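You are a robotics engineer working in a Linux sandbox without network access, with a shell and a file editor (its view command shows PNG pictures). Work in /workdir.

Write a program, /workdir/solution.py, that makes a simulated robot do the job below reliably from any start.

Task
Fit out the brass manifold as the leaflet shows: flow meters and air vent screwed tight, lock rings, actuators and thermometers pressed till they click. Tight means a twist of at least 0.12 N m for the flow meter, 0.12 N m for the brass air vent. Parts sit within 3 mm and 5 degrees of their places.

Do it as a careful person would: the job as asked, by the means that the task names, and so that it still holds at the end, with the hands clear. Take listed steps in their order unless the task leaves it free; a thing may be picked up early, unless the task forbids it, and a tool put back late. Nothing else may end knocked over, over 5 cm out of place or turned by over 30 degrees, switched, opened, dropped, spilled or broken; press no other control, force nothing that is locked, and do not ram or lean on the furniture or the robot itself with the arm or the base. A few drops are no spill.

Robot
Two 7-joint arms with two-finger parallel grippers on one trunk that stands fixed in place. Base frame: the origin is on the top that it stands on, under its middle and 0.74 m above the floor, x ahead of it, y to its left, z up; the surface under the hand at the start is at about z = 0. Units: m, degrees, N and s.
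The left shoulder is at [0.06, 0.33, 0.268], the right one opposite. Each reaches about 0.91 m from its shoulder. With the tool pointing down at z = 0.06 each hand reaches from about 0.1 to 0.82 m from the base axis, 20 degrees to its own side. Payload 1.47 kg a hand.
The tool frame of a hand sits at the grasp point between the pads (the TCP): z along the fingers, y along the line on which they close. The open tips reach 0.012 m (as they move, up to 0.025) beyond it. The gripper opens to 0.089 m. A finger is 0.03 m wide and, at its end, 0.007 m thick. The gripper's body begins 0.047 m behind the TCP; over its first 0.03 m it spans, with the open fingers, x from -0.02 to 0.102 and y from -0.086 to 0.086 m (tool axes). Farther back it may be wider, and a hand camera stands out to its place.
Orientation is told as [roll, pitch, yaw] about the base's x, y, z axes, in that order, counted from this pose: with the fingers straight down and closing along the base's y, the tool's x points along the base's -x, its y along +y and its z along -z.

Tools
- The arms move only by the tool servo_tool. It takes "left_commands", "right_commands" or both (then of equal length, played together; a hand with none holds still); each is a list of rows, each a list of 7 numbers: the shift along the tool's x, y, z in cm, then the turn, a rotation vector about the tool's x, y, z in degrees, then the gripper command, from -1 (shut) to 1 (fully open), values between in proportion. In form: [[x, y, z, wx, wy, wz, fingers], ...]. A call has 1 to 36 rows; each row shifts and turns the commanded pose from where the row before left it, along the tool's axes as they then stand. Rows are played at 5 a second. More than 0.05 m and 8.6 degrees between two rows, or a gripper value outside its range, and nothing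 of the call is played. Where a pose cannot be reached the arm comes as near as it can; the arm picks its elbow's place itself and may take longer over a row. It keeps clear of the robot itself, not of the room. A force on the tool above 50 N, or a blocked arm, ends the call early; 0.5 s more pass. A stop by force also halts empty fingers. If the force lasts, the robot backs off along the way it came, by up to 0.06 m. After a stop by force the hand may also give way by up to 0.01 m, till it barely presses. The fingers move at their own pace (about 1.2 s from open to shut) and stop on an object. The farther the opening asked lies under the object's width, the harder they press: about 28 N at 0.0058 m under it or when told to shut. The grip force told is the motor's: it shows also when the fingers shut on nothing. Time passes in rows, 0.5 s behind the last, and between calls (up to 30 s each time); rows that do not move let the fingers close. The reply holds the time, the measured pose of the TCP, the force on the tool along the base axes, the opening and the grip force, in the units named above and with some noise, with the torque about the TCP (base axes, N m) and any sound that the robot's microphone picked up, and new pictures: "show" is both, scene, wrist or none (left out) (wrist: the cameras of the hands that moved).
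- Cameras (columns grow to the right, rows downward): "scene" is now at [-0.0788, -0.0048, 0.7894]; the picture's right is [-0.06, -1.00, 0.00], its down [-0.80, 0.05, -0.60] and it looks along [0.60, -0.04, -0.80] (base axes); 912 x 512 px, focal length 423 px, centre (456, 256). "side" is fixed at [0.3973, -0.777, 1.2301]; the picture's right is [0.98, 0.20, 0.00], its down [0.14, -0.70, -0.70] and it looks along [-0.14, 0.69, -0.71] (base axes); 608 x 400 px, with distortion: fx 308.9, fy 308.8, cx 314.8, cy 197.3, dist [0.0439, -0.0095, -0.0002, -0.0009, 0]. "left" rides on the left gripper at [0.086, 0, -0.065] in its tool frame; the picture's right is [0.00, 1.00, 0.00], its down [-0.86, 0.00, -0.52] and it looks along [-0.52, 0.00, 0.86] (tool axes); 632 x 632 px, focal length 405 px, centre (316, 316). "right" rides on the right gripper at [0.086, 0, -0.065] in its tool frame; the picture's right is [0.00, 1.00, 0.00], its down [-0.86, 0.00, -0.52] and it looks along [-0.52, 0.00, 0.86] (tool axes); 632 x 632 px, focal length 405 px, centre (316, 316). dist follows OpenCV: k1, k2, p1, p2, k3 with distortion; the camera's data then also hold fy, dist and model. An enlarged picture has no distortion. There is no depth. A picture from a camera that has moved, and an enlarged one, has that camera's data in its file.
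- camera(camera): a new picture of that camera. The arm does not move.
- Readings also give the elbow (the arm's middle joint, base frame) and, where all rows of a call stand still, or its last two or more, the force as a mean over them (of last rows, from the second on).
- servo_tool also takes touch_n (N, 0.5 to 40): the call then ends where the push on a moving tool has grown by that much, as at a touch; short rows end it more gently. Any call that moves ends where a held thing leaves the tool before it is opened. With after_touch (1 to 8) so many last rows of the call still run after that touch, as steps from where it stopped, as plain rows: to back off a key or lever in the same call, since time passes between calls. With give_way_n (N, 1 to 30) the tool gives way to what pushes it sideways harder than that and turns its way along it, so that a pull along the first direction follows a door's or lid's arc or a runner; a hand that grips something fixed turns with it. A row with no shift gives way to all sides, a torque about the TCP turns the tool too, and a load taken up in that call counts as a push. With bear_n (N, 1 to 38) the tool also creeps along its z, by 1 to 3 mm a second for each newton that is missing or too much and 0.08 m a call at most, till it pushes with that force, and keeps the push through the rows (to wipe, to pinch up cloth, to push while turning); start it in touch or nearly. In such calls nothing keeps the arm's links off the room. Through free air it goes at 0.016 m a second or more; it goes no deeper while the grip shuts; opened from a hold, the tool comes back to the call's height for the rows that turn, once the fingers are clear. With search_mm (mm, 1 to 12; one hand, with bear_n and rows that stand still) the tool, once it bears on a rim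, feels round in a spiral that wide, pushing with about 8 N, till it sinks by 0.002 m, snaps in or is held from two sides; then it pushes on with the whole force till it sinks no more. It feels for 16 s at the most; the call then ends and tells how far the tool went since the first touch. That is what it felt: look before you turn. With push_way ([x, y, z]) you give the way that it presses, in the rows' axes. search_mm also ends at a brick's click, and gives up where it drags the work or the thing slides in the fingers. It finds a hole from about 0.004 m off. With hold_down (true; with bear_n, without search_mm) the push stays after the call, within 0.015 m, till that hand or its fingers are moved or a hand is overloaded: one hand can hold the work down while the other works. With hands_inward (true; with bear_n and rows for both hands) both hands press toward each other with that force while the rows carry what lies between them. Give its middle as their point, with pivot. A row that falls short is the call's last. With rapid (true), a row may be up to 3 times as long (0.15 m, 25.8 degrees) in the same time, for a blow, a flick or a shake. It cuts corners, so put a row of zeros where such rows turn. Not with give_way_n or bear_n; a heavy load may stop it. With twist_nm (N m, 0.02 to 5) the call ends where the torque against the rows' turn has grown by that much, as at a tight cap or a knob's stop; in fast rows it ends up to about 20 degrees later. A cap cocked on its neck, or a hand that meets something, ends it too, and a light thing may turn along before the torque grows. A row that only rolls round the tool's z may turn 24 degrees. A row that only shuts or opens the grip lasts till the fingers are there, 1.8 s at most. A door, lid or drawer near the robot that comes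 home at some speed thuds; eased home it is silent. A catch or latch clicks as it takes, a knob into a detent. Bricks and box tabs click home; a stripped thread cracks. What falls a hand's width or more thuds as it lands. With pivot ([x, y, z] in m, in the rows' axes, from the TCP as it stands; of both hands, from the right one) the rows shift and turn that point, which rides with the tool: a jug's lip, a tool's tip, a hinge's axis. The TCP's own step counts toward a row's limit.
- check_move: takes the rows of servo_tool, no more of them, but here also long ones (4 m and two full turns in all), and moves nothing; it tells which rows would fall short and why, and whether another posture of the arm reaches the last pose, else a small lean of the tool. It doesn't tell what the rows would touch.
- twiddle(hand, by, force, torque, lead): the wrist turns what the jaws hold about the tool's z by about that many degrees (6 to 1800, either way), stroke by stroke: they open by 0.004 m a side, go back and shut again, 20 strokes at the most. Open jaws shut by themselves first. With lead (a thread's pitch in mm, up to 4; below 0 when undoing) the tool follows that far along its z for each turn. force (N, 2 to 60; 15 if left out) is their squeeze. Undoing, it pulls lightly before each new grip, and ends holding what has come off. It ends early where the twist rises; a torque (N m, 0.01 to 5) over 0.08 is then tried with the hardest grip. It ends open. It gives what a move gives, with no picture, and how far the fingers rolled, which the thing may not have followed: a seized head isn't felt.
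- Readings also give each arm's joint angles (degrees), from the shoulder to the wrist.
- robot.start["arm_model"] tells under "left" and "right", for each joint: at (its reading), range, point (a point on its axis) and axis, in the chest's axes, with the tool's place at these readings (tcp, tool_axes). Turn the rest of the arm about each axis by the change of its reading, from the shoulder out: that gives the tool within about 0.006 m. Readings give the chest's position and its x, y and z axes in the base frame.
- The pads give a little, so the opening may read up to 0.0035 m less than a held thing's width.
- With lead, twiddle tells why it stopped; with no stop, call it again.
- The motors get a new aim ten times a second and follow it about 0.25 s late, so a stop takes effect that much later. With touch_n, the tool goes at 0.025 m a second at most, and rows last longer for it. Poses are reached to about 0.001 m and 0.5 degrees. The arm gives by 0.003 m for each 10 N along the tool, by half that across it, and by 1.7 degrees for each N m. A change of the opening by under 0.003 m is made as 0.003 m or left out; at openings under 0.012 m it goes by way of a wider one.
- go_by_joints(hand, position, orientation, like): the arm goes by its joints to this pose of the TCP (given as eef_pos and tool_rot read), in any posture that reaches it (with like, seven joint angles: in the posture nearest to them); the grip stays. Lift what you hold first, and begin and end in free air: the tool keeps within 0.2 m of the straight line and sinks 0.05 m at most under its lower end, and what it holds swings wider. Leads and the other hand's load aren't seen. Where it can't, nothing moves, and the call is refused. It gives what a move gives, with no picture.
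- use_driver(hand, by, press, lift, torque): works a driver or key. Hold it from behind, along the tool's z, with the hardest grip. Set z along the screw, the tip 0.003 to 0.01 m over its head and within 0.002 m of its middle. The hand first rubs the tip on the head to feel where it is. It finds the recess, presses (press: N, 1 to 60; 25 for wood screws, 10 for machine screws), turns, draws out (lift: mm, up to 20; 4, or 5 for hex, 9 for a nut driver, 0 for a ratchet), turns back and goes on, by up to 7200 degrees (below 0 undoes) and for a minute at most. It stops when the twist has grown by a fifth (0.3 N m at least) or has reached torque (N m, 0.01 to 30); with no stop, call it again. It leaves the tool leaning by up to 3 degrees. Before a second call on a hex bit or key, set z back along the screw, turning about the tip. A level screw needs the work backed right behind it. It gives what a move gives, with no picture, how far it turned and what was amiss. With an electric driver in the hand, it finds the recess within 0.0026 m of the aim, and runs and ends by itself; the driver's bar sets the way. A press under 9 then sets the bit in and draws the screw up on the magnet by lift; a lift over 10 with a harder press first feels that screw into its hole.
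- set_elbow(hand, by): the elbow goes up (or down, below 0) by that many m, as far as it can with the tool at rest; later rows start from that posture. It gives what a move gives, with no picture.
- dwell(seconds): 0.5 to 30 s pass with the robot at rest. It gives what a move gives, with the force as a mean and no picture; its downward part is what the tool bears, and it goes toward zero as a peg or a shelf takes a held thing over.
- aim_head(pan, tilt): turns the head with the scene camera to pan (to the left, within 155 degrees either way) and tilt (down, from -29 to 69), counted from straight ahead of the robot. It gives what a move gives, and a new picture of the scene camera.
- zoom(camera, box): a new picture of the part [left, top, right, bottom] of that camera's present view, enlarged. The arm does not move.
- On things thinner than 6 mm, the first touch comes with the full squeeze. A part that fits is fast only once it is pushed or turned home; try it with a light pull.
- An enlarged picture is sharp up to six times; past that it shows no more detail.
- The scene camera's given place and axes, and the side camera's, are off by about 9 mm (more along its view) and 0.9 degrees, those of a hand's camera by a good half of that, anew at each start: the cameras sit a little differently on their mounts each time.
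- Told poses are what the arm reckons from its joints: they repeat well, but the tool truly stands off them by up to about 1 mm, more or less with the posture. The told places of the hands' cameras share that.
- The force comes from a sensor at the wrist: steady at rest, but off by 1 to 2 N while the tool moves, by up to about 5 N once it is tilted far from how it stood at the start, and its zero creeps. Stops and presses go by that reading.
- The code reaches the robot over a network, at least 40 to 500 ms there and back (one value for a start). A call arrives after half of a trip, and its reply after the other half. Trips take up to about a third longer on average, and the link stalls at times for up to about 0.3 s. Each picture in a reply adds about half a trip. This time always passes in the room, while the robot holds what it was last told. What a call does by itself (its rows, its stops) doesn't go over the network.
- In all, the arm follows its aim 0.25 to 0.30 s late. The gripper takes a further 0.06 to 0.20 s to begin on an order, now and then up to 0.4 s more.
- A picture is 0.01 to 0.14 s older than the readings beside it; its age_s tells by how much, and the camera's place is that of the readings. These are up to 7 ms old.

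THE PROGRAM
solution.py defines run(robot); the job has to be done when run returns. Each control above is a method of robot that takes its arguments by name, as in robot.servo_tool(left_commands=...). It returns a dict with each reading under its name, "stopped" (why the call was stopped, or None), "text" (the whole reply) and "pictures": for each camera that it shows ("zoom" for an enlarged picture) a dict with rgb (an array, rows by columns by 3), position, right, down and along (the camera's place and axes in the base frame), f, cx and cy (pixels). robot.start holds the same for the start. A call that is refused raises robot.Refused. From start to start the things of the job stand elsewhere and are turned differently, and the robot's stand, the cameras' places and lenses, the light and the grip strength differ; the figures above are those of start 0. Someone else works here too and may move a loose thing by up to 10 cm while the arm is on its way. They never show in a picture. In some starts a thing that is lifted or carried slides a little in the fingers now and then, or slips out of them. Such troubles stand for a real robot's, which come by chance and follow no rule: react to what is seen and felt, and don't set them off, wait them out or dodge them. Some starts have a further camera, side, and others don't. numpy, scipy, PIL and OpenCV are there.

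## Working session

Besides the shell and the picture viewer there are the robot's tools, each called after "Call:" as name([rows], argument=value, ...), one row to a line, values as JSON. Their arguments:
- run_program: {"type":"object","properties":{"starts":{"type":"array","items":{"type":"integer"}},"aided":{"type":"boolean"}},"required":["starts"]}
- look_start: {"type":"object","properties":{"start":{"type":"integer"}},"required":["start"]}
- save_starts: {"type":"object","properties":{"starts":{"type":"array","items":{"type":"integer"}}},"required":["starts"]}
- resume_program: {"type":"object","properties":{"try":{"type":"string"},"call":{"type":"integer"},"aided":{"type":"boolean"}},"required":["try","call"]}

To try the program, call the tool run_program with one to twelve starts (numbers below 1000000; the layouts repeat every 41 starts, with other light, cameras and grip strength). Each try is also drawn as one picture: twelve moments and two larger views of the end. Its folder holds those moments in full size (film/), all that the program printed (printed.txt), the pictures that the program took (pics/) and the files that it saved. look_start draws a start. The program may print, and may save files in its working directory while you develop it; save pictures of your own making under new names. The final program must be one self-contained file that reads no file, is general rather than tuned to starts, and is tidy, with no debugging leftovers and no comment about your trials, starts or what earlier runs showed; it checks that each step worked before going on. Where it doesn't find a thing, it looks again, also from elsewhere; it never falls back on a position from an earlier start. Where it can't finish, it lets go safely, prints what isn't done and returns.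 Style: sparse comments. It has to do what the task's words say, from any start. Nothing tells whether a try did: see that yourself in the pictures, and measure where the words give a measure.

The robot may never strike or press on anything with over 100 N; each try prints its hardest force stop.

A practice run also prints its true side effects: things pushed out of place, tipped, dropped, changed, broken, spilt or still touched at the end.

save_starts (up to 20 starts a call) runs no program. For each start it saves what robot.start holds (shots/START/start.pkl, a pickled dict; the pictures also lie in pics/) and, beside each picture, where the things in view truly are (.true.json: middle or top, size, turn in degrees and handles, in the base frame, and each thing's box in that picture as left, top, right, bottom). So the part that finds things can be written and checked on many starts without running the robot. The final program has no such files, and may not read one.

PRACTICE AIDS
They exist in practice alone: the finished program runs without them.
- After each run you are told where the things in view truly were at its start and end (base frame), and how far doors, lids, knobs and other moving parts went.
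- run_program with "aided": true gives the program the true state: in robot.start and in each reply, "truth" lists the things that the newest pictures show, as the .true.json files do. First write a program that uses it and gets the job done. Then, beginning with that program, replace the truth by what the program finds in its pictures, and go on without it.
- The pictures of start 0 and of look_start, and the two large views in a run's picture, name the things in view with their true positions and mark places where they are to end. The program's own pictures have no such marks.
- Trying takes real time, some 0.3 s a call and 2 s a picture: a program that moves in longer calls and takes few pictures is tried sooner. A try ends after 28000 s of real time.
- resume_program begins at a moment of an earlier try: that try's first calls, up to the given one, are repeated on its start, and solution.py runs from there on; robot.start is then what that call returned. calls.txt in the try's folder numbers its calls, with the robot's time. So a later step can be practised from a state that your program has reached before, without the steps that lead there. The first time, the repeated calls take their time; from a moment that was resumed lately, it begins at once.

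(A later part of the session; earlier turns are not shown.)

Call:
run_program(starts=[12,15,16,18,19,20,21,23,25,26,27,28])

```text
start 12: the program ran to its end; ended at 1072 s after 467 calls; force stops 0; side effects: none; picture: runs/014_start12/film.png
truly, at the start (base frame, m): red lock ring middle [0.6, -0.305, 0.019], turned 90.0 degrees; flow meter middle [0.61, -0.23, 0.05], turned 90.0 degrees; flow meter middle [0.55, -0.23, 0.05], turned 90.0 degrees; white actuator middle [0.445, 0.225, 0.039], turned 90.0 degrees; red lock ring middle [0.535, -0.305, 0.019], turned 90.0 degrees; red lock ring middle [0.47, -0.305, 0.019], turned 90.0 degrees; brass air vent middle [0.43, -0.23, 0.047], turned 90.0 degrees; flow meter middle [0.49, -0.23, 0.05], turned 90.0 degrees; white actuator middle [0.605, 0.225, 0.039], turned 90.0 degrees; red thermometer middle [0.59, 0.315, 0.036], turned 90.0 degrees; white actuator middle [0.525, 0.225, 0.039], turned 90.0 degrees; blue thermometer middle [0.51, 0.315, 0.036], turned 90.0 degrees; manifold leaflet middle [0.206, 0.046, 0.133], turned 102.0 degrees; brass manifold middle [0.52, -0.004, 0.061], turned 90.0 degrees; manifold kit board middle [0.52, 0.0, 0.019], turned 90.0 degrees
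truly, at the end (base frame, m): red lock ring middle [0.465, -0.05, 0.124], turned 117.0 degrees; flow meter middle [0.465, -0.05, 0.125], turned 124.0 degrees; flow meter middle [0.465, 0.0, 0.125], turned 114.0 degrees; white actuator middle [0.575, -0.05, 0.122], turned 68.0 degrees; red lock ring middle [0.465, 0.0, 0.124], turned 119.0 degrees; red lock ring middle [0.465, 0.05, 0.124], turned 128.0 degrees; brass air vent middle [0.465, 0.116, 0.122], turned 125.0 degrees; flow meter middle [0.465, 0.05, 0.125], turned 99.0 degrees; white actuator middle [0.575, 0.05, 0.122], turned 32.0 degrees; red thermometer middle [0.465, -0.116, 0.107], turned 46.0 degrees; white actuator middle [0.575, 0.0, 0.122], turned 30.0 degrees; blue thermometer middle [0.575, -0.116, 0.107], turned 49.0 degrees
The manifold is fitted out.
t 1072.3 cpu 41

start 15: the program ran to its end; ended at 997 s after 399 calls; force stops 0; side effects: none; picture: runs/014_start15/film.png
truly, at the start (base frame, m): red lock ring middle [0.65, -0.305, 0.019], turned 90.0 degrees; flow meter middle [0.66, -0.23, 0.05], turned 90.0 degrees; flow meter middle [0.6, -0.23, 0.05], turned 90.0 degrees; white actuator middle [0.495, 0.225, 0.039], turned 90.0 degrees; red lock ring middle [0.585, -0.305, 0.019], turned 90.0 degrees; red lock ring middle [0.52, -0.305, 0.019], turned 90.0 degrees; brass air vent middle [0.48, -0.23, 0.047], turned 90.0 degrees; flow meter middle [0.54, -0.23, 0.05], turned 90.0 degrees; white actuator middle [0.655, 0.225, 0.039], turned 90.0 degrees; red thermometer middle [0.64, 0.315, 0.036], turned 90.0 degrees; white actuator middle [0.575, 0.225, 0.039], turned 90.0 degrees; blue thermometer middle [0.56, 0.315, 0.036], turned 90.0 degrees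; manifold leaflet middle [0.255, 0.06, 0.133], turned 100.0 degrees; brass manifold middle [0.57, -0.004, 0.061], turned 90.0 degrees; manifold kit board middle [0.57, 0.0, 0.019], turned 90.0 degrees
truly, at the end (base frame, m): red lock ring middle [0.515, -0.051, 0.124], turned 126.0 degrees; flow meter middle [0.515, -0.051, 0.125], turned 120.0 degrees; flow meter middle [0.515, -0.001, 0.125], turned 119.0 degrees; white actuator middle [0.625, -0.05, 0.122], turned 77.0 degrees; red lock ring middle [0.515, -0.001, 0.124], turned 133.0 degrees; red lock ring middle [0.514, 0.049, 0.124], turned 130.0 degrees; brass air vent middle [0.514, 0.115, 0.122], turned 119.0 degrees; flow meter middle [0.514, 0.049, 0.125], turned 103.0 degrees; white actuator middle [0.624, 0.05, 0.122], turned 29.0 degrees; red thermometer middle [0.515, -0.117, 0.107], turned 51.0 degrees; white actuator middle [0.625, 0.0, 0.122], turned 32.0 degrees; blue thermometer middle [0.625, -0.116, 0.107], turned 49.0 degrees
The manifold is fitted out.
t 996.9 cpu 38

start 16: the program ran to its end; ended at 1164 s after 526 calls; force stops 0; side effects: none; picture: runs/014_start16/film.png
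truly, at the start (base frame, m): red lock ring middle [0.65, -0.305, 0.019], turned 90.0 degrees; flow meter middle [0.66, -0.23, 0.05], turned 90.0 degrees; flow meter middle [0.6, -0.23, 0.05], turned 90.0 degrees; white actuator middle [0.495, 0.225, 0.039], turned 90.0 degrees; red lock ring middle [0.585, -0.305, 0.019], turned 90.0 degrees; red lock ring middle [0.52, -0.305, 0.019], turned 90.0 degrees; brass air vent middle [0.48, -0.23, 0.047], turned 90.0 degrees; flow meter middle [0.54, -0.23, 0.05], turned 90.0 degrees; white actuator middle [0.655, 0.225, 0.039], turned 90.0 degrees; red thermometer middle [0.64, 0.315, 0.036], turned 90.0 degrees; white actuator middle [0.575, 0.225, 0.039], turned 90.0 degrees; blue thermometer middle [0.56, 0.315, 0.036], turned 90.0 degrees; manifold leaflet middle [0.259, 0.013, 0.133], turned 77.0 degrees; brass manifold middle [0.57, -0.003, 0.061], turned 90.0 degrees; manifold kit board middle [0.57, 0.0, 0.019], turned 90.0 degrees
truly, at the end (base frame, m): red lock ring middle [0.515, -0.05, 0.124], turned 126.0 degrees; flow meter middle [0.515, -0.05, 0.125], turned 121.0 degrees; flow meter middle [0.515, 0.0, 0.125], turned 117.0 degrees; white actuator middle [0.625, -0.05, 0.122], turned 71.0 degrees; red lock ring middle [0.515, 0.0, 0.124], turned 117.0 degrees; red lock ring middle [0.515, 0.05, 0.124], turned 124.0 degrees; brass air vent middle [0.515, 0.116, 0.122], turned 114.0 degrees; flow meter middle [0.515, 0.05, 0.125], turned 103.0 degrees; white actuator middle [0.625, 0.05, 0.122], turned 28.0 degrees; red thermometer middle [0.515, -0.116, 0.107], turned 58.0 degrees; white actuator middle [0.625, 0.0, 0.122], turned 27.0 degrees; blue thermometer middle [0.625, -0.116, 0.107],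 turned 54.0 degrees
Setback: the actuator is no longer where it was.
Setback: the actuator slipped out of the fingers.
The manifold is fitted out.
t 1164.1 cpu 45

start 18: the program ran to its end; ended at 1108 s after 462 calls; force stops 0; side effects: none; picture: runs/014_start18/film.png
truly, at the start (base frame, m): red lock ring middle [0.65, -0.305, 0.019], turned 90.0 degrees; flow meter middle [0.66, -0.23, 0.05], turned 90.0 degrees; flow meter middle [0.6, -0.23, 0.05], turned 90.0 degrees; white actuator middle [0.495, 0.225, 0.039], turned 90.0 degrees; red lock ring middle [0.585, -0.305, 0.019], turned 90.0 degrees; red lock ring middle [0.52, -0.305, 0.019], turned 90.0 degrees; brass air vent middle [0.48, -0.23, 0.047], turned 90.0 degrees; flow meter middle [0.54, -0.23, 0.05], turned 90.0 degrees; white actuator middle [0.655, 0.225, 0.039], turned 90.0 degrees; red thermometer middle [0.64, 0.315, 0.036], turned 90.0 degrees; white actuator middle [0.575, 0.225, 0.039], turned 90.0 degrees; blue thermometer middle [0.56, 0.315, 0.036], turned 90.0 degrees; manifold leaflet middle [0.248, 0.033, 0.133], turned 80.0 degrees; brass manifold middle [0.57, -0.003, 0.061], turned 90.0 degrees; manifold kit board middle [0.57, 0.0, 0.019], turned 90.0 degrees
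truly, at the end (base frame, m): red lock ring middle [0.515, -0.05, 0.124], turned 130.0 degrees; flow meter middle [0.515, -0.05, 0.125], turned 124.0 degrees; flow meter middle [0.515, 0.0, 0.125], turned 117.0 degrees; white actuator middle [0.625, -0.05, 0.122], turned 72.0 degrees; red lock ring middle [0.515, 0.0, 0.124], turned 118.0 degrees; red lock ring middle [0.515, 0.05, 0.124], turned 117.0 degrees; brass air vent middle [0.515, 0.116, 0.122], turned 121.0 degrees; flow meter middle [0.515, 0.05, 0.125], turned 102.0 degrees; white actuator middle [0.625, 0.05, 0.122], turned 33.0 degrees; red thermometer middle [0.515, -0.116, 0.107], turned 52.0 degrees; white actuator middle [0.625, 0.0, 0.122], turned 35.0 degrees; blue thermometer middle [0.625, -0.116, 0.107], turned 57.0 degrees
The manifold is fitted out.
t 1108.4 cpu 40

start 19: the program ran to its end; ended at 1154 s after 463 calls; force stops 0; side effects: none; picture: runs/014_start19/film.png
truly, at the start (base frame, m): red lock ring middle [0.65, -0.305, 0.019], turned 90.0 degrees; flow meter middle [0.66, -0.23, 0.05], turned 90.0 degrees; flow meter middle [0.6, -0.23, 0.05], turned 90.0 degrees; white actuator middle [0.495, 0.225, 0.039], turned 90.0 degrees; red lock ring middle [0.585, -0.305, 0.019], turned 90.0 degrees; red lock ring middle [0.52, -0.305, 0.019], turned 90.0 degrees; brass air vent middle [0.48, -0.23, 0.047], turned 90.0 degrees; flow meter middle [0.54, -0.23, 0.05], turned 90.0 degrees; white actuator middle [0.655, 0.225, 0.039], turned 90.0 degrees; red thermometer middle [0.64, 0.315, 0.036], turned 90.0 degrees; white actuator middle [0.575, 0.225, 0.039], turned 90.0 degrees; blue thermometer middle [0.56, 0.315, 0.036], turned 90.0 degrees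; manifold leaflet middle [0.277, -0.081, 0.133], turned 85.0 degrees; brass manifold middle [0.57, -0.003, 0.061], turned 90.0 degrees; manifold kit board middle [0.57, 0.0, 0.019], turned 90.0 degrees
truly, at the end (base frame, m): red lock ring middle [0.515, -0.05, 0.124], turned 129.0 degrees; flow meter middle [0.515, -0.05, 0.125], turned 120.0 degrees; flow meter middle [0.515, 0.0, 0.125], turned 113.0 degrees; white actuator middle [0.625, -0.05, 0.122], turned 76.0 degrees; red lock ring middle [0.515, 0.0, 0.124], turned 118.0 degrees; red lock ring middle [0.515, 0.05, 0.124], turned 117.0 degrees; brass air vent middle [0.515, 0.116, 0.122], turned 118.0 degrees; flow meter middle [0.515, 0.05, 0.125], turned 106.0 degrees; white actuator middle [0.625, 0.05, 0.122], turned 31.0 degrees; red thermometer middle [0.515, -0.116, 0.107], turned 47.0 degrees; white actuator middle [0.625, 0.0, 0.122], turned 30.0 degrees; blue thermometer middle [0.625, -0.116, 0.107], turned 47.0 degrees; manifold leaflet middle [0.277, -0.081, 0.133], turned 85.0 degrees
The manifold is fitted out.
t 1154.3 cpu 40

start 20: the program ran to its end; ended at 1134 s after 502 calls; force stops 0; side effects: none; picture: runs/014_start20/film.png
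truly, at the start (base frame, m): red lock ring middle [0.65, -0.305, 0.019], turned 90.0 degrees; flow meter middle [0.66, -0.23, 0.05], turned 90.0 degrees; flow meter middle [0.6, -0.23, 0.05], turned 90.0 degrees; white actuator middle [0.495, 0.225, 0.039], turned 90.0 degrees; red lock ring middle [0.585, -0.305, 0.019], turned 90.0 degrees; red lock ring middle [0.52, -0.305, 0.019], turned 90.0 degrees; brass air vent middle [0.48, -0.23, 0.047], turned 90.0 degrees; flow meter middle [0.54, -0.23, 0.05], turned 90.0 degrees; white actuator middle [0.655, 0.225, 0.039], turned 90.0 degrees; red thermometer middle [0.64, 0.315, 0.036], turned 90.0 degrees; white actuator middle [0.575, 0.225, 0.039], turned 90.0 degrees; blue thermometer middle [0.56, 0.315, 0.036], turned 90.0 degrees; manifold leaflet middle [0.263, 0.013, 0.133], turned 93.0 degrees; brass manifold middle [0.57, -0.003, 0.061], turned 90.0 degrees; manifold kit board middle [0.57, 0.0, 0.019], turned 90.0 degrees
truly, at the end (base frame, m): red lock ring middle [0.515, -0.05, 0.124], turned 122.0 degrees; flow meter middle [0.515, -0.05, 0.125], turned 119.0 degrees; flow meter middle [0.515, 0.0, 0.125], turned 113.0 degrees; white actuator middle [0.625, -0.05, 0.122], turned 69.0 degrees; red lock ring middle [0.515, 0.0, 0.124], turned 120.0 degrees; red lock ring middle [0.515, 0.05, 0.124], turned 109.0 degrees; brass air vent middle [0.515, 0.116, 0.122], turned 120.0 degrees; flow meter middle [0.515, 0.05, 0.125], turned 103.0 degrees; white actuator middle [0.625, 0.05, 0.122], turned 33.0 degrees; red thermometer middle [0.516, -0.116, 0.107], turned 46.0 degrees; white actuator middle [0.625, 0.0, 0.122], turned 30.0 degrees; blue thermometer middle [0.626, -0.116, 0.107],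 turned 47.0 degrees
Setback: the lock ring is no longer where it was.
The manifold is fitted out.
t 1133.5 cpu 41

start 21: the program ran to its end; ended at 1182 s after 460 calls; force stops 0; side effects: none; picture: runs/014_start21/film.png
truly, at the start (base frame, m): red lock ring middle [0.65, -0.305, 0.019], turned 90.0 degrees; flow meter middle [0.66, -0.23, 0.05], turned 90.0 degrees; flow meter middle [0.6, -0.23, 0.05], turned 90.0 degrees; white actuator middle [0.495, 0.225, 0.039], turned 90.0 degrees; red lock ring middle [0.585, -0.305, 0.019], turned 90.0 degrees; red lock ring middle [0.52, -0.305, 0.019], turned 90.0 degrees; brass air vent middle [0.48, -0.23, 0.047], turned 90.0 degrees; flow meter middle [0.54, -0.23, 0.05], turned 90.0 degrees; white actuator middle [0.655, 0.225, 0.039], turned 90.0 degrees; red thermometer middle [0.64, 0.315, 0.036], turned 90.0 degrees; white actuator middle [0.575, 0.225, 0.039], turned 90.0 degrees; blue thermometer middle [0.56, 0.315, 0.036], turned 90.0 degrees; manifold leaflet middle [0.277, -0.108, 0.133], turned 83.0 degrees; brass manifold middle [0.57, -0.004, 0.061], turned 90.0 degrees; manifold kit board middle [0.57, 0.0, 0.019], turned 90.0 degrees
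truly, at the end (base frame, m): red lock ring middle [0.515, -0.05, 0.124], turned 128.0 degrees; flow meter middle [0.515, -0.05, 0.125], turned 122.0 degrees; flow meter middle [0.515, 0.0, 0.125], turned 116.0 degrees; white actuator middle [0.625, -0.05, 0.122], turned 69.0 degrees; red lock ring middle [0.515, 0.0, 0.124], turned 122.0 degrees; red lock ring middle [0.515, 0.05, 0.124], turned 70.0 degrees; brass air vent middle [0.515, 0.116, 0.122], turned 126.0 degrees; flow meter middle [0.515, 0.05, 0.125], turned 103.0 degrees; white actuator middle [0.625, 0.05, 0.122], turned 30.0 degrees; red thermometer middle [0.515, -0.116, 0.108], turned 52.0 degrees; white actuator middle [0.625, 0.0, 0.122], turned 29.0 degrees; blue thermometer middle [0.625, -0.116, 0.107], turned 46.0 degrees; manifold leaflet middle [0.277, -0.108, 0.133], turned 83.0 degrees
Setback: the lock ring is no longer where it was.
The manifold is fitted out.
t 1181.4 cpu 41

start 23: the program ran to its end; ended at 1057 s after 455 calls; force stops 0; side effects: none; picture: runs/014_start23/film.png
truly, at the start (base frame, m): red lock ring middle [0.65, -0.305, 0.019], turned 90.0 degrees; flow meter middle [0.66, -0.23, 0.05], turned 90.0 degrees; flow meter middle [0.6, -0.23, 0.05], turned 90.0 degrees; white actuator middle [0.495, 0.225, 0.039], turned 90.0 degrees; red lock ring middle [0.585, -0.305, 0.019], turned 90.0 degrees; red lock ring middle [0.52, -0.305, 0.019], turned 90.0 degrees; brass air vent middle [0.48, -0.23, 0.047], turned 90.0 degrees; flow meter middle [0.54, -0.23, 0.05], turned 90.0 degrees; white actuator middle [0.655, 0.225, 0.039], turned 90.0 degrees; red thermometer middle [0.64, 0.315, 0.036], turned 90.0 degrees; white actuator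 middle [0.575, 0.225, 0.039], turned 90.0 degrees; blue thermometer middle [0.56, 0.315, 0.036], turned 90.0 degrees; manifold leaflet middle [0.246, 0.028, 0.133], turned 107.0 degrees; brass manifold middle [0.57, -0.003, 0.061], turned 90.0 degrees; manifold kit board middle [0.57, 0.0, 0.019], turned 90.0 degrees
truly, at the end (base frame, m): red lock ring middle [0.515, -0.05, 0.124], turned 117.0 degrees; flow meter middle [0.515, -0.05, 0.125], turned 120.0 degrees; flow meter middle [0.515, 0.0, 0.125], turned 120.0 degrees; white actuator middle [0.625, -0.05, 0.122], turned 73.0 degrees; red lock ring middle [0.515, 0.0, 0.124], turned 122.0 degrees; red lock ring middle [0.515, 0.05, 0.124], turned 121.0 degrees; brass air vent middle [0.515, 0.116, 0.122], turned 125.0 degrees; flow meter middle [0.515, 0.05, 0.125], turned 131.0 degrees; white actuator middle [0.625, 0.05, 0.122], turned 31.0 degrees; red thermometer middle [0.515, -0.116, 0.107], turned 46.0 degrees; white actuator middle [0.625, 0.0, 0.122], turned 31.0 degrees; blue thermometer middle [0.625, -0.116, 0.107], turned 50.0 degrees
Setback: the lock ring is no longer where it was.
The manifold is fitted out.
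t 1056.5 cpu 40

start 25: the program ran to its end; ended at 1155 s after 457 calls; force stops 0; side effects: none; picture: runs/014_start25/film.png
truly, at the start (base frame, m): red lock ring middle [0.65, -0.305, 0.019], turned 90.0 degrees; flow meter middle [0.66, -0.23, 0.05], turned 90.0 degrees; flow meter middle [0.6, -0.23, 0.05], turned 90.0 degrees; white actuator middle [0.495, 0.225, 0.039], turned 90.0 degrees; red lock ring middle [0.585, -0.305, 0.019], turned 90.0 degrees; red lock ring middle [0.52, -0.305, 0.019], turned 90.0 degrees; brass air vent middle [0.48, -0.23, 0.047], turned 90.0 degrees; flow meter middle [0.54, -0.23, 0.05], turned 90.0 degrees; white actuator middle [0.655, 0.225, 0.039], turned 90.0 degrees; red thermometer middle [0.64, 0.315, 0.036], turned 90.0 degrees; white actuator middle [0.575, 0.225, 0.039], turned 90.0 degrees; blue thermometer middle [0.56, 0.315, 0.036], turned 90.0 degrees; manifold leaflet middle [0.269, -0.084, 0.133], turned 77.0 degrees; brass manifold middle [0.57, -0.004, 0.061], turned 90.0 degrees; manifold kit board middle [0.57, 0.0, 0.019], turned 90.0 degrees
truly, at the end (base frame, m): red lock ring middle [0.515, -0.051, 0.124], turned 118.0 degrees; flow meter middle [0.515, -0.051, 0.125], turned 120.0 degrees; flow meter middle [0.515, -0.001, 0.125], turned 116.0 degrees; white actuator middle [0.625, -0.05, 0.122], turned 74.0 degrees; red lock ring middle [0.515, -0.001, 0.124], turned 131.0 degrees; red lock ring middle [0.515, 0.049, 0.124], turned 129.0 degrees; brass air vent middle [0.515, 0.115, 0.122], turned 117.0 degrees; flow meter middle [0.515, 0.049, 0.125], turned 100.0 degrees; white actuator middle [0.625, 0.05, 0.122], turned 30.0 degrees; red thermometer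 middle [0.515, -0.117, 0.107], turned 54.0 degrees; white actuator middle [0.625, 0.0, 0.122], turned 35.0 degrees; blue thermometer middle [0.625, -0.116, 0.107], turned 48.0 degrees; manifold leaflet middle [0.269, -0.084, 0.133], turned 77.0 degrees
The manifold is fitted out.
t 1155.3 cpu 40

start 26: the program ran to its end; ended at 1066 s after 420 calls; force stops 0; side effects: none; picture: runs/014_start26/film.png
truly, at the start (base frame, m): red lock ring middle [0.6, -0.305, 0.019], turned 90.0 degrees; flow meter middle [0.61, -0.23, 0.05], turned 90.0 degrees; flow meter middle [0.55, -0.23, 0.05], turned 90.0 degrees; white actuator middle [0.445, 0.225, 0.039], turned 90.0 degrees; red lock ring middle [0.535, -0.305, 0.019], turned 90.0 degrees; red lock ring middle [0.47, -0.305, 0.019], turned 90.0 degrees; brass air vent middle [0.43, -0.23, 0.047], turned 90.0 degrees; flow meter middle [0.49, -0.23, 0.05], turned 90.0 degrees; white actuator middle [0.605, 0.225, 0.039], turned 90.0 degrees; red thermometer middle [0.59, 0.315, 0.036], turned 90.0 degrees; white actuator middle [0.525, 0.225, 0.039], turned 90.0 degrees; blue thermometer middle [0.51, 0.315, 0.036], turned 90.0 degrees; brass manifold middle [0.52, -0.003, 0.061], turned 90.0 degrees; manifold leaflet middle [0.216, 0.016, 0.133], turned 95.0 degrees; manifold kit board middle [0.52, 0.0, 0.019], turned 90.0 degrees
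truly, at the end (base frame, m): red lock ring middle [0.465, -0.05, 0.124], turned 115.0 degrees; flow meter middle [0.465, -0.05, 0.125], turned 118.0 degrees; flow meter middle [0.465, 0.0, 0.125], turned 113.0 degrees; white actuator middle [0.575, -0.05, 0.122], turned 68.0 degrees; red lock ring middle [0.465, 0.0, 0.124], turned 116.0 degrees; red lock ring middle [0.465, 0.05, 0.124], turned 126.0 degrees; brass air vent middle [0.464, 0.116, 0.122], turned 126.0 degrees; flow meter middle [0.465, 0.05, 0.125], turned 108.0 degrees; white actuator middle [0.575, 0.05, 0.122], turned 34.0 degrees; red thermometer middle [0.465, -0.116, 0.107], turned 41.0 degrees; white actuator middle [0.575, 0.0, 0.122], turned 36.0 degrees; blue thermometer middle [0.575, -0.116, 0.107], turned 50.0 degrees
Setback: the lock ring slipped out of the fingers.
The manifold is fitted out.
t 1065.9 cpu 38

start 27: the program ran to its end; ended at 1354 s after 565 calls; force stops 0; side effects: none; picture: runs/014_start27/film.png
truly, at the start (base frame, m): red lock ring middle [0.55, -0.305, 0.019], turned 90.0 degrees; flow meter middle [0.56, -0.23, 0.05], turned 90.0 degrees; flow meter middle [0.5, -0.23, 0.05], turned 90.0 degrees; white actuator middle [0.395, 0.225, 0.039], turned 90.0 degrees; red lock ring middle [0.485, -0.305, 0.019], turned 90.0 degrees; red lock ring middle [0.42, -0.305, 0.019], turned 90.0 degrees; brass air vent middle [0.38, -0.23, 0.047], turned 90.0 degrees; flow meter middle [0.44, -0.23, 0.05], turned 90.0 degrees; white actuator middle [0.555, 0.225, 0.039], turned 90.0 degrees; red thermometer middle [0.54, 0.315, 0.036], turned 90.0 degrees; white actuator middle [0.475, 0.225, 0.039], turned 90.0 degrees; blue thermometer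 middle [0.46, 0.315, 0.036], turned 90.0 degrees; brass manifold middle [0.47, -0.003, 0.061], turned 90.0 degrees; manifold leaflet middle [0.197, -0.019, 0.133], turned 91.0 degrees; manifold kit board middle [0.47, 0.0, 0.019], turned 90.0 degrees
truly, at the end (base frame, m): red lock ring middle [0.418, -0.049, 0.124], turned 127.0 degrees; flow meter middle [0.418, -0.049, 0.125], turned 119.0 degrees; flow meter middle [0.418, 0.001, 0.125], turned -55.0 degrees; white actuator middle [0.528, -0.048, 0.122], turned 62.0 degrees; red lock ring middle [0.418, 0.001, 0.124], turned 125.0 degrees; red lock ring middle [0.417, 0.051, 0.124], turned -174.0 degrees; brass air vent middle [0.417, 0.117, 0.122], turned 58.0 degrees; flow meter middle [0.417, 0.051, 0.125], turned 114.0 degrees; white actuator middle [0.527, 0.052, 0.122], turned 31.0 degrees; red thermometer middle [0.419, -0.115, 0.107], turned 40.0 degrees; white actuator middle [0.528, 0.002, 0.122], turned 30.0 degrees; blue thermometer middle [0.529, -0.114, 0.108], turned 56.0 degrees
Setback: the flow meter slipped out of the fingers.
Setback: the lock ring is no longer where it was.
Setback: the air vent had to be laid anew.
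Setback: the air vent did not enter its seat.
Setback: the air vent is no longer where it was.
Setback: the actuator is no longer where it was.
The manifold is fitted out.
t 1354.4 cpu 96

start 28: the program ran to its end; ended at 1119 s after 437 calls; force stops 0; side effects: none; picture: runs/014_start28/film.png
truly, at the start (base frame, m): red lock ring middle [0.55, -0.305, 0.019], turned 90.0 degrees; flow meter middle [0.56, -0.23, 0.05], turned 90.0 degrees; flow meter middle [0.5, -0.23, 0.05], turned 90.0 degrees; white actuator middle [0.395, 0.225, 0.039], turned 90.0 degrees; red lock ring middle [0.485, -0.305, 0.019], turned 90.0 degrees; red lock ring middle [0.42, -0.305, 0.019], turned 90.0 degrees; brass air vent middle [0.38, -0.23, 0.047], turned 90.0 degrees; flow meter middle [0.44, -0.23, 0.05], turned 90.0 degrees; white actuator middle [0.555, 0.225, 0.039], turned 90.0 degrees; red thermometer middle [0.54, 0.315, 0.036], turned 90.0 degrees; white actuator middle [0.475, 0.225, 0.039], turned 90.0 degrees; blue thermometer middle [0.46, 0.315, 0.036], turned 90.0 degrees; brass manifold middle [0.47, -0.003, 0.061], turned 90.0 degrees; manifold leaflet middle [0.203, 0.016, 0.133], turned 86.0 degrees; manifold kit board middle [0.47, 0.0, 0.019], turned 90.0 degrees
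truly, at the end (base frame, m): red lock ring middle [0.415, -0.05, 0.124], turned 127.0 degrees; flow meter middle [0.415, -0.05, 0.125], turned 118.0 degrees; flow meter middle [0.415, 0.0, 0.125], turned 118.0 degrees; white actuator middle [0.525, -0.05, 0.122], turned 75.0 degrees; red lock ring middle [0.415, 0.0, 0.124], turned 135.0 degrees; red lock ring middle [0.415, 0.05, 0.124], turned 135.0 degrees; brass air vent middle [0.415, 0.116, 0.122], turned 121.0 degrees; flow meter middle [0.415, 0.05, 0.125], turned 115.0 degrees; white actuator middle [0.525, 0.05, 0.122], turned 31.0 degrees; red thermometer middle [0.415, -0.116, 0.107], turned 40.0 degrees; white actuator middle [0.525, 0.0, 0.122], turned 32.0 degrees; blue thermometer middle [0.525, -0.116, 0.107], turned 50.0 degrees
The manifold is fitted out.
t 1118.7 cpu 40
```

```bash
cd /workdir; grep -E "==|SETB|>>" runs/014_start27/log.txt | grep -v "align\|== hold\|follow" | cut -c1-190 | awk '$1+0>100 && $1+0<1000' | grep -v "force on the tool changed" | head -90
```

```text
 102.7 == insert [-55.   50.   97.5] t0
 114.0 == screw flow meter [ -30.  -230.5   15.2] t0 [-55.   50.   97.5] t0
 178.7      >>   1070.0
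 199.7      >> the twist at the wrist rose to the torque asked for  1.0
 202.7 == in_seat 0.2s True sure 1.15 flow meter [-54.9  50.   90.1] t0 None
 202.7 == fit flow meter [-55.    0.   97.5] t0
 202.7 == pick flow meter [  29.8 -230.3   15.2] t0 right [ 0.   0.  43.9] t180  [  29.8 -230.5   59.1] t180 lean 0 w26 open 40
 223.9      >> heard thud stopped in row 5 (right hand): the held thing left the tool; the commanded pose is now the measured one
 223.9 SETBACK the flow meter slipped out of the fingers
 225.8 == fit flow meter [-55.    0.   97.5] t0
 230.4 == in_seat 0.2s False sure 0.00 flow meter [  29.1 -231.3  144.4] t0 None
 230.4 == search 20.4s flow meter rises=[-3] sure 0.95 [-187.  -244.7   12.9] t82 None
 230.4 == search 0.2s lock ring rises=[90] sure 1.05 [ -54.9 -363.7   12. ] t0 None
 230.4 == search 5.5s air vent rises=[2] sure 1.10 [-102.  -192.2   28.3] t86 None
 230.4 == pick flow meter [-187.  -244.7   12.9] t82 left [-15.5   0.   36.2] t135  [-155.9 -231.8   33.3] t143 lean -45 w26 open 40
 291.2 == insert [-55.    0.   97.5] t0
 304.5 == screw flow meter [-186.5 -244.7   12.7] t82 [-55.    0.   97.5] t0
 305.7 == approach flow meter [-55.   -0.8  95.9] t0 [-55.    0.   97.5] t0  
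 321.0 == in_seat 0.1s True sure 1.16 flow meter [-54.9   0.1  95.5] t0 None
 391.2      >>   1060.0
 414.7      >> the twist at the wrist rose to the torque asked for  63.0
 417.8 == in_seat 0.1s True sure 1.21 flow meter [-54.7  -0.   89.9] t0 None
 417.8 == fit flow meter [-55.  -50.   97.5] t0
 417.8 == pick flow meter [  97.7 -225.7   15. ] t0 right [ 0.   0.  43.9] t180  [  97.7 -225.7   58.9] t180 lean 0 w26 open 40
 439.0 == insert [-55.  -50.   97.5] t0
 450.7 == screw flow meter [  96.5 -227.7   15.1] t0 [-55.  -50.   97.5] t0
 515.4      >>   1050.0
 536.9      >> the twist at the wrist rose to the torque asked for  11.0
 540.1 == in_seat 0.1s True sure 1.15 flow meter [-54.7 -49.9  90. ] t0 None
 540.1 == fit lock ring [-55.  50. 119.] t0
 540.1 == pick lock ring [ -57.3 -366.    12. ] t0 right [ 0.   0.  27.3] t180  [ -57.3 -366.    39.3] t180 lean 0 w27 open 41
 563.7 == insert [-55.  50. 119.] t0
 580.0 == press lock ring [ -57.6 -365.    12.1] t0 [-55.  50. 119.] t0
 589.8      >>  snap 
 600.2 == in_seat 0.1s True sure 1.07 lock ring [-55.1  49.9 117.8] t0 None
 600.2 == fit lock ring [-55.   0. 119.] t0
 600.2 == pick lock ring [  15.5 -304.9   12.1] t0 right [ 0.   0.  27.3] t180  [  15.5 -304.9   39.4] t180 lean 0 w27 open 41
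 622.3 == insert [-55.   0. 119.] t0
 637.2 == press lock ring [  14.3 -305.7   12.1] t0 [-55.   0. 119.] t0
 642.1      >>  snap 
 651.4 == in_seat 0.1s True sure 1.13 lock ring [-55.   -0.1 117.5] t0 None
 651.4 == fit lock ring [-55. -50. 119.] t0
 651.4 == pick lock ring [  79.7 -305.7   12.3] t0 right [ 0.   0.  27.3] t180  [  79.7 -305.7   39.6] t180 lean 0 w27 open 41
 663.9 == search 0.2s lock ring rises=[90] sure 1.22 [ -20.4 -315.2   11.9] t0 None
 663.9 SETBACK the lock ring is no longer where it was
 667.1 == fit lock ring [-55. -50. 119.] t0
 667.1 == pick lock ring [ -20.4 -315.2   11.9] t0 right [ 0.   0.  27.3] t180  [ -20.4 -315.2   39.3] t180 lean 0 w27 open 41
 686.3 == insert [-55. -50. 119.] t0
 700.4 == press lock ring [ -19.6 -314.9   12.1] t0 [-55. -50. 119.] t0
 705.2      >>  snap 
 715.3 == in_seat 0.1s True sure 1.08 lock ring [-54.9 -50.  117.4] t0 None
 715.3 == fit air vent [-55.  116.   95.5] t0
 715.3 == plan_relay 10.3s [-101.4 -310.    31.2] t88
 715.3 == pick air vent [-104.8 -191.6   27.5] t84 right [ 0.  18.2 31.4] t90  [ -75.2 -190.6   48.5] t168 lean 0 w63 ends open 73
 772.8 == set_down 0.3s [-101.4 -310.    31.2] t88
 772.8 SETBACK the air vent had to be laid anew
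 772.8 == fit air vent [-55.  116.   95.5] t0
 772.8 == pick air vent [-101.  -309.1   29.5] t88 right [15.1  0.  43.1] t124  [ -58.5 -309.3   46.2] t148 lean 56 w38 open 52
 800.3 == insert [-55.  116.   95.5] t0
 820.8 == feel_for_hole
 869.3 == feel_for_hole
 900.1 SETBACK the air vent did not enter its seat
 902.4 == fit air vent [-55.  116.   95.5] t0
 925.9 == pick air vent [ -69.7 -309.7    9.7] t0 right [ 0.   0.  51.1] t180  [ -69.7 -309.9   60.8] t180 lean 0 w38 open 52
 931.4 SETBACK the air vent is no longer where it was
 931.4 == fit air vent [-55.  116.   95.5] t0
 931.4 == pick air vent [ -60.3 -307.4   12. ] t0 right [ 0.   0.  51.1] t180  [ -60.3 -307.4   63.1] t180 lean 0 w38 open 52
 949.5 == insert [-55.  116.   95.5] t0
 964.5 == screw air vent [ -60.  -308.1   11.7] t0 [-55.  116.   95.5] t0
 965.7 == approach air vent [-54.6 115.9  95.8] t0 [-55.  116.   95.5] t0  
 976.3 == in_seat 0.1s True sure 1.04 air vent [-55.4 116.   96.4] t1 None
```

View /workdir/runs/014_start27/film.png

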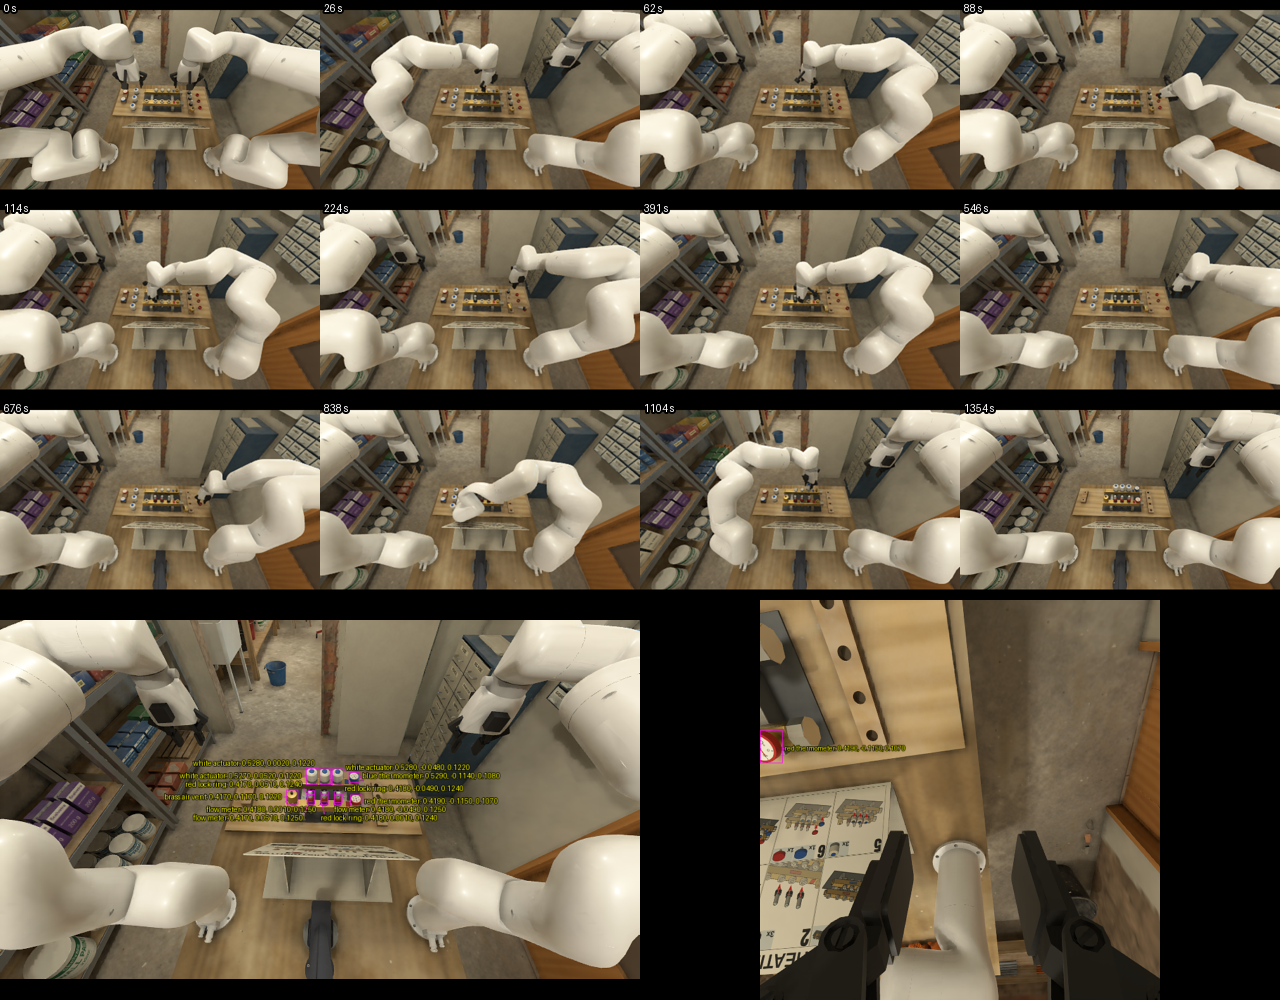

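```bash
cd /workdir; awk '$1+0>=795 && $1+0<=905' runs/014_start27/log.txt | cut -c1-150 | grep -v "commanded pose\|^stopped\|^ *$" | head -70; grep "== align" runs/014_start27/log.txt | awk '$1+0>700 && $1+0<1050' | cut -c1-80
```

```text
 795.2   r servo 1 {'touch_n': 10} p [ -56.  -310.8   45.1] F [-0.2  0.1 -0.6] M0.02 w51.6 q [-10  22  13 121  -4  69   6] 
 796.1   r servo 1 {'touch_n': 10} p [ -55.8 -310.7   46.1] F [-0.3  0.1 -0.4] M0.03 w51.6 q [-10  22  13 121  -3  69   5] 
 797.5   r servo 1  p [ -55.8 -310.7   46.1] F [-0.3  0.2  0.1] M0.03 w37.2 q [-10  22  13 121  -3  69   5] 
 798.5   r servo 2  p [ -56.1 -310.5   61.4] F [-0.5  0.2 -2.1] M0.04 w37.2 q [-10  20  13 121  -3  71   5] 
 800.3   r servo 6  p [ -56.1 -310.5  208.6] F [-0.7 -0.5 -1.9] M0.00 w37.2 q [-10   7  14 112   0  94   3] 
 800.3 == insert [-55.  116.   95.5] t0
 806.2   r servo 26  p [-70.6 108.3 218.1] F [-0.7 -0.8 -1.7] M0.12 w37.2 q [ 30   9  39 122 -76  55 116] 
 807.0   r servo 1  p [-70.2 107.8 218.1] F [-0.8 -0.9 -1.5] M0.12 w37.2 q [ 30   9  38 122 -76  55 116] 
 807.0 VIEW 55 ['insert', 'bring', 'look_at_manifold']
 807.0 == align 0.2s [0.  1.4 0.7] [0. 0. 0.]
 807.0 == hold foot [0. 0. 0.] turn [0. 0. 0.]
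 810.8   r servo 14 {'touch_n': 6} p [-68.9 107.6 148.7] F [-1.  -1.  -1.4] M0.13 w37.2 q [ 29  19  40 123 -87  58 128] 
 811.6   r servo 1 {'touch_n': 10} p [-70.  107.3 149.8] F [-0.9 -0.8 -1.6] M0.12 w37.2 q [ 29  19  40 123 -86  59 127] 
 812.5   r servo 1 {'touch_n': 10} p [-69.7 107.1 149.5] F [-0.9 -0.6 -1.2] M0.09 w37.2 q [ 29  19  40 123 -86  58 127] 
 813.9   r servo 7 {'touch_n': 4} p [-69.4 107.4 146.6] F [-0.8 -1.   0.1] M0.15 w37.2 q [ 29  19  40 123 -87  58 128] 
 815.1   r servo 3 {'touch_n': 12} p [-69.6 107.6 146.5] F [-2.3 -3.1  6. ] M0.09 w37.2 q [ 29  20  40 123 -87  58 128] 
 816.3   r servo 3 {'touch_n': 12} p [-69.6 107.4 146.5] F [-1.3 -1.4  5.1] M0.12 w37.2 q [ 29  19  40 123 -87  58 128] 
 817.5   r servo 3 {'touch_n': 12} p [-69.7 107.5 146.5] F [-2.2 -2.6  8.6] M0.11 w37.2 q [ 30  20  40 123 -87  58 128] 
 818.5   r servo 2  p [-70.3 106.  146.5] F [-1.8 -1.   2.2] M0.08 w37.2 q [ 29  19  40 124 -87  58 128] 
 819.6   r servo 2  p [-70.3 106.  146.5] F [-0.6 -0.4  0.3] M0.10 w37.2 q [ 29  19  40 124 -87  58 128] 
 820.8   r servo 6 {'touch_n': 4} p [-70.4 105.9 146.5] F [-0.7 -1.   0.2] M0.09 w37.2 q [ 29  19  40 124 -87  58 128] 
 820.8 == feel_for_hole
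 838.0   r servo 2 {'bear_n': 9} p [-70.2 106.2 145.5] F [-2.  -2.5  7. ] M0.09 w37.2 q [ 30  19  39 124 -87  58 128] 
 838.0 t: 838.0
 839.1   r servo 2  p [-70.1 105.8 145.6] F [-0.2  0.7  2.3] M0.11 w37.2 q [ 30  19  39 124 -87  57 128] 
 840.2   r servo 2  p [-70.2 104.9 145.4] F [-1.   0.6  0.8] M0.06 w37.2 q [ 30  19  39 124 -87  57 128] 
 841.4   r servo 5 {'touch_n': 4} p [-70.3 104.8 145.4] F [-0.8 -0.2  0.7] M0.07 w37.2 q [ 30  19  39 124 -87  57 128] 
 842.6   r servo 3 {'touch_n': 12} p [-70.5 104.9 145.3] F [-2.1 -2.2  5.9] M0.01 w37.2 q [ 30  19  39 124 -87  58 128] 
 844.1   r servo 3 {'touch_n': 12} p [-70.5 105.2 145.2] F [-2.7 -3.   9.3] M-0.02 w37.2 q [ 30  19  38 124 -87  58 128] 
 845.3   r servo 3 {'touch_n': 12} p [-70.5 105.1 145.2] F [-2.3 -1.9  8.8] M0.03 w37.2 q [ 30  19  38 124 -87  58 129] 
 846.5   r servo 3 {'touch_n': 12} p [-70.6 105.2 145.1] F [-1.3 -1.7  9.8] M0.03 w37.2 q [ 30  19  38 124 -87  58 129] 
 847.5   r servo 2  p [-70.7 104.7 145.3] F [0.2 0.4 3.2] M0.11 w37.2 q [ 30  19  38 124 -87  58 128] 
 848.6   r servo 2  p [-70.8 103.9 145.6] F [-0.6  0.2  0.8] M0.12 w37.2 q [ 30  19  39 124 -87  57 128] 
 849.7   r servo 5 {'touch_n': 4} p [-70.9 103.8 145.6] F [-1.  -0.6  0.5] M0.09 w37.2 q [ 30  19  38 124 -87  58 128] 
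 850.8   r servo 2  p [-71.1 103.1 159.7] F [-0.9 -0.6 -1.3] M0.08 w37.2 q [ 29  16  39 124 -84  57 126] 
 852.1   r servo 3  p [-70.6 104.2 219.6] F [-0.5 -1.3 -1.2] M0.16 w37.2 q [ 28   9  40 123 -76  55 117] 
 853.7   r servo 5  p [-70.4 107.3 217.8] F [-1.  -0.4 -1.4] M0.07 w37.2 q [ 28  10  40 122 -76  56 117] 
 854.5   r servo 1  p [-70.1 107.4 217.7] F [-0.9 -0.4 -1.2] M0.06 w37.2 q [ 28  10  40 122 -76  56 117] 
 854.5 VIEW 56 ['insert', 'bring', 'look_at_manifold']
 854.5 == align 0.2s [ 0.1  0.1 -0.1] [0. 0. 0.]
 854.5 == hold foot [0. 0. 0.] turn [0. 0. 0.]
 858.3   r servo 14 {'touch_n': 6} p [-69.6 107.1 149.4] F [-0.8 -0.8 -1.2] M0.11 w37.2 q [ 31  18  38 123 -86  58 127] 
 860.0   r servo 7 {'touch_n': 4} p [-69.5 106.9 145.2] F [-0.9 -0.9 -0. ] M0.12 w37.2 q [ 31  19  38 123 -87  58 128] 
 861.3   r servo 3 {'touch_n': 12} p [-69.5 107.1 145.2] F [-2.5 -2.9  5.9] M0.06 w37.2 q [ 31  19  38 123 -87  58 128] 
 862.6   r servo 3 {'touch_n': 12} p [-69.5 107.1 145.1] F [-1.7 -2.3  5.9] M0.09 w37.2 q [ 31  19  38 123 -87  58 128] 
 863.8   r servo 3 {'touch_n': 12} p [-69.6 107.  145.1] F [-0.9 -1.1  6.3] M0.09 w37.2 q [ 31  19  38 123 -87  58 128] 
 865.0   r servo 3 {'touch_n': 12} p [-69.7 107.  145. ] F [-1.1 -1.4  7.8] M0.08 w37.2 q [ 31  19  38 123 -87  58 128] 
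 866.0   r servo 2  p [-69.7 106.9 145.1] F [0.4 0.3 2.9] M0.11 w37.2 q [ 31  19  38 124 -87  58 128] 
 867.1   r servo 2  p [-70.3 106.6 145.2] F [-0.5 -0.4  1.3] M0.08 w37.2 q [ 31  19  38 124 -86  58 128] 
 868.1   r servo 2  p [-70.5 106.4 145.3] F [-0.8 -0.5 -1.2] M0.08 w37.2 q [ 31  19  38 124 -86  58 128] 
 869.3   r servo 5 {'touch_n': 4} p [-70.1 106.8 145.2] F [-0.4 -0.5 -0.1] M0.06 w37.2 q [ 31  19  38 123 -86  58 128] 
 869.3 == feel_for_hole
 886.5   r servo 2 {'bear_n': 9} p [-70.7 106.1 144.1] F [-0.7 -2.8  7.8] M0.07 w37.2 q [ 32  19  37 124 -88  58 129] 
 886.5 t: 886.5
 887.6   r servo 2  p [-71.6 105.8 144.1] F [ 0.3 -0.4  2. ] M0.10 w37.2 q [ 32  19  37 124 -87  57 129] 
 888.6   r servo 2  p [-71.6 105.8 144.2] F [-0.1 -0.5  1.3] M0.10 w37.2 q [ 32  19  37 124 -87  57 128] 
 889.7   r servo 2  p [-71.8 105.6 144.4] F [-0.8 -0.7 -1.3] M0.09 w37.2 q [ 32  18  37 124 -87  57 128] 
 890.9   r servo 4 {'touch_n': 4} p [-71.5 106.1 144.1] F [-1.  -0.7  0.3] M0.10 w37.2 q [ 32  19  37 124 -87  58 129] 
 892.1   r servo 3 {'touch_n': 12} p [-71.4 105.4 144.2] F [-2.1 -2.5  5.9] M0.05 w37.2 q [ 32  19  37 124 -87  58 128] 
 893.4   r servo 3 {'touch_n': 12} p [-71.5 105.5 144.1] F [-1.7 -3.1  8.7] M0.04 w37.2 q [ 32  19  37 124 -87  58 129] 
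 894.6   r servo 3 {'touch_n': 12} p [-71.6 105.4 144.1] F [-0.9 -1.7  8.1] M0.10 w37.2 q [ 32  19  37 124 -87  58 129] 
 895.8   r servo 3 {'touch_n': 12} p [-71.7 105.5 144. ] F [-1.7 -2.8 11.3] M0.09 w37.2 q [ 32  19  37 124 -87  58 129] 
 896.8   r servo 2  p [-72.1 104.4 144.3] F [-0.   0.8  3. ] M0.10 w37.2 q [ 32  18  37 124 -87  57 129] 
 897.8   r servo 2  p [-72.1 104.6 144.4] F [-1.  -0.9  2.4] M0.08 w37.2 q [ 32  18  37 124 -86  57 128] 
 898.9   r servo 2  p [-72.2 104.2 144.6] F [-0.6 -0.9 -1.5] M0.12 w37.2 q [ 32  18  37 124 -86  57 128] 
 900.1   r servo 5 {'touch_n': 4} p [-72.2 104.4 144.4] F [-1.1 -0.7  0.1] M0.11 w37.2 q [ 32  18  37 124 -86  57 128] 
 900.1 SETBACK the air vent did not enter its seat
 901.2   r servo 2  p [-72.4 104.4 159.1] F [-0.6 -0.6 -1.4] M0.07 w37.2 q [ 31  16  37 124 -84  56 126] 
 902.4   r servo 3  p [-72.9 104.  218.9] F [-0.8 -1.2 -1.4] M0.15 w37.2 q [ 29   8  39 124 -76  55 117] 
 902.4 == fit air vent [-55.  116.   95.5] t0
 715.3 == align 0.2s [-0.   0.  -0.1] [-0. -0. -0.]
 759.2 == align 0.0s False
 807.0 == align 0.2s [0.  1.4 0.7] [0. 0. 0.]
 854.5 == align 0.2s [ 0.1  0.1 -0.1] [0. 0. 0.]
 910.2 == align 0.2s [-1.5 -1.4 -2.2] [ 0.  0. -0.]
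 956.2 == align 0.2s [0.9 0.1 1.9] [ 0. -0. -0.]
 976.3 == align 0.1s [ 0.1  0.7 -1. ] [-0.  0. -0.]
```

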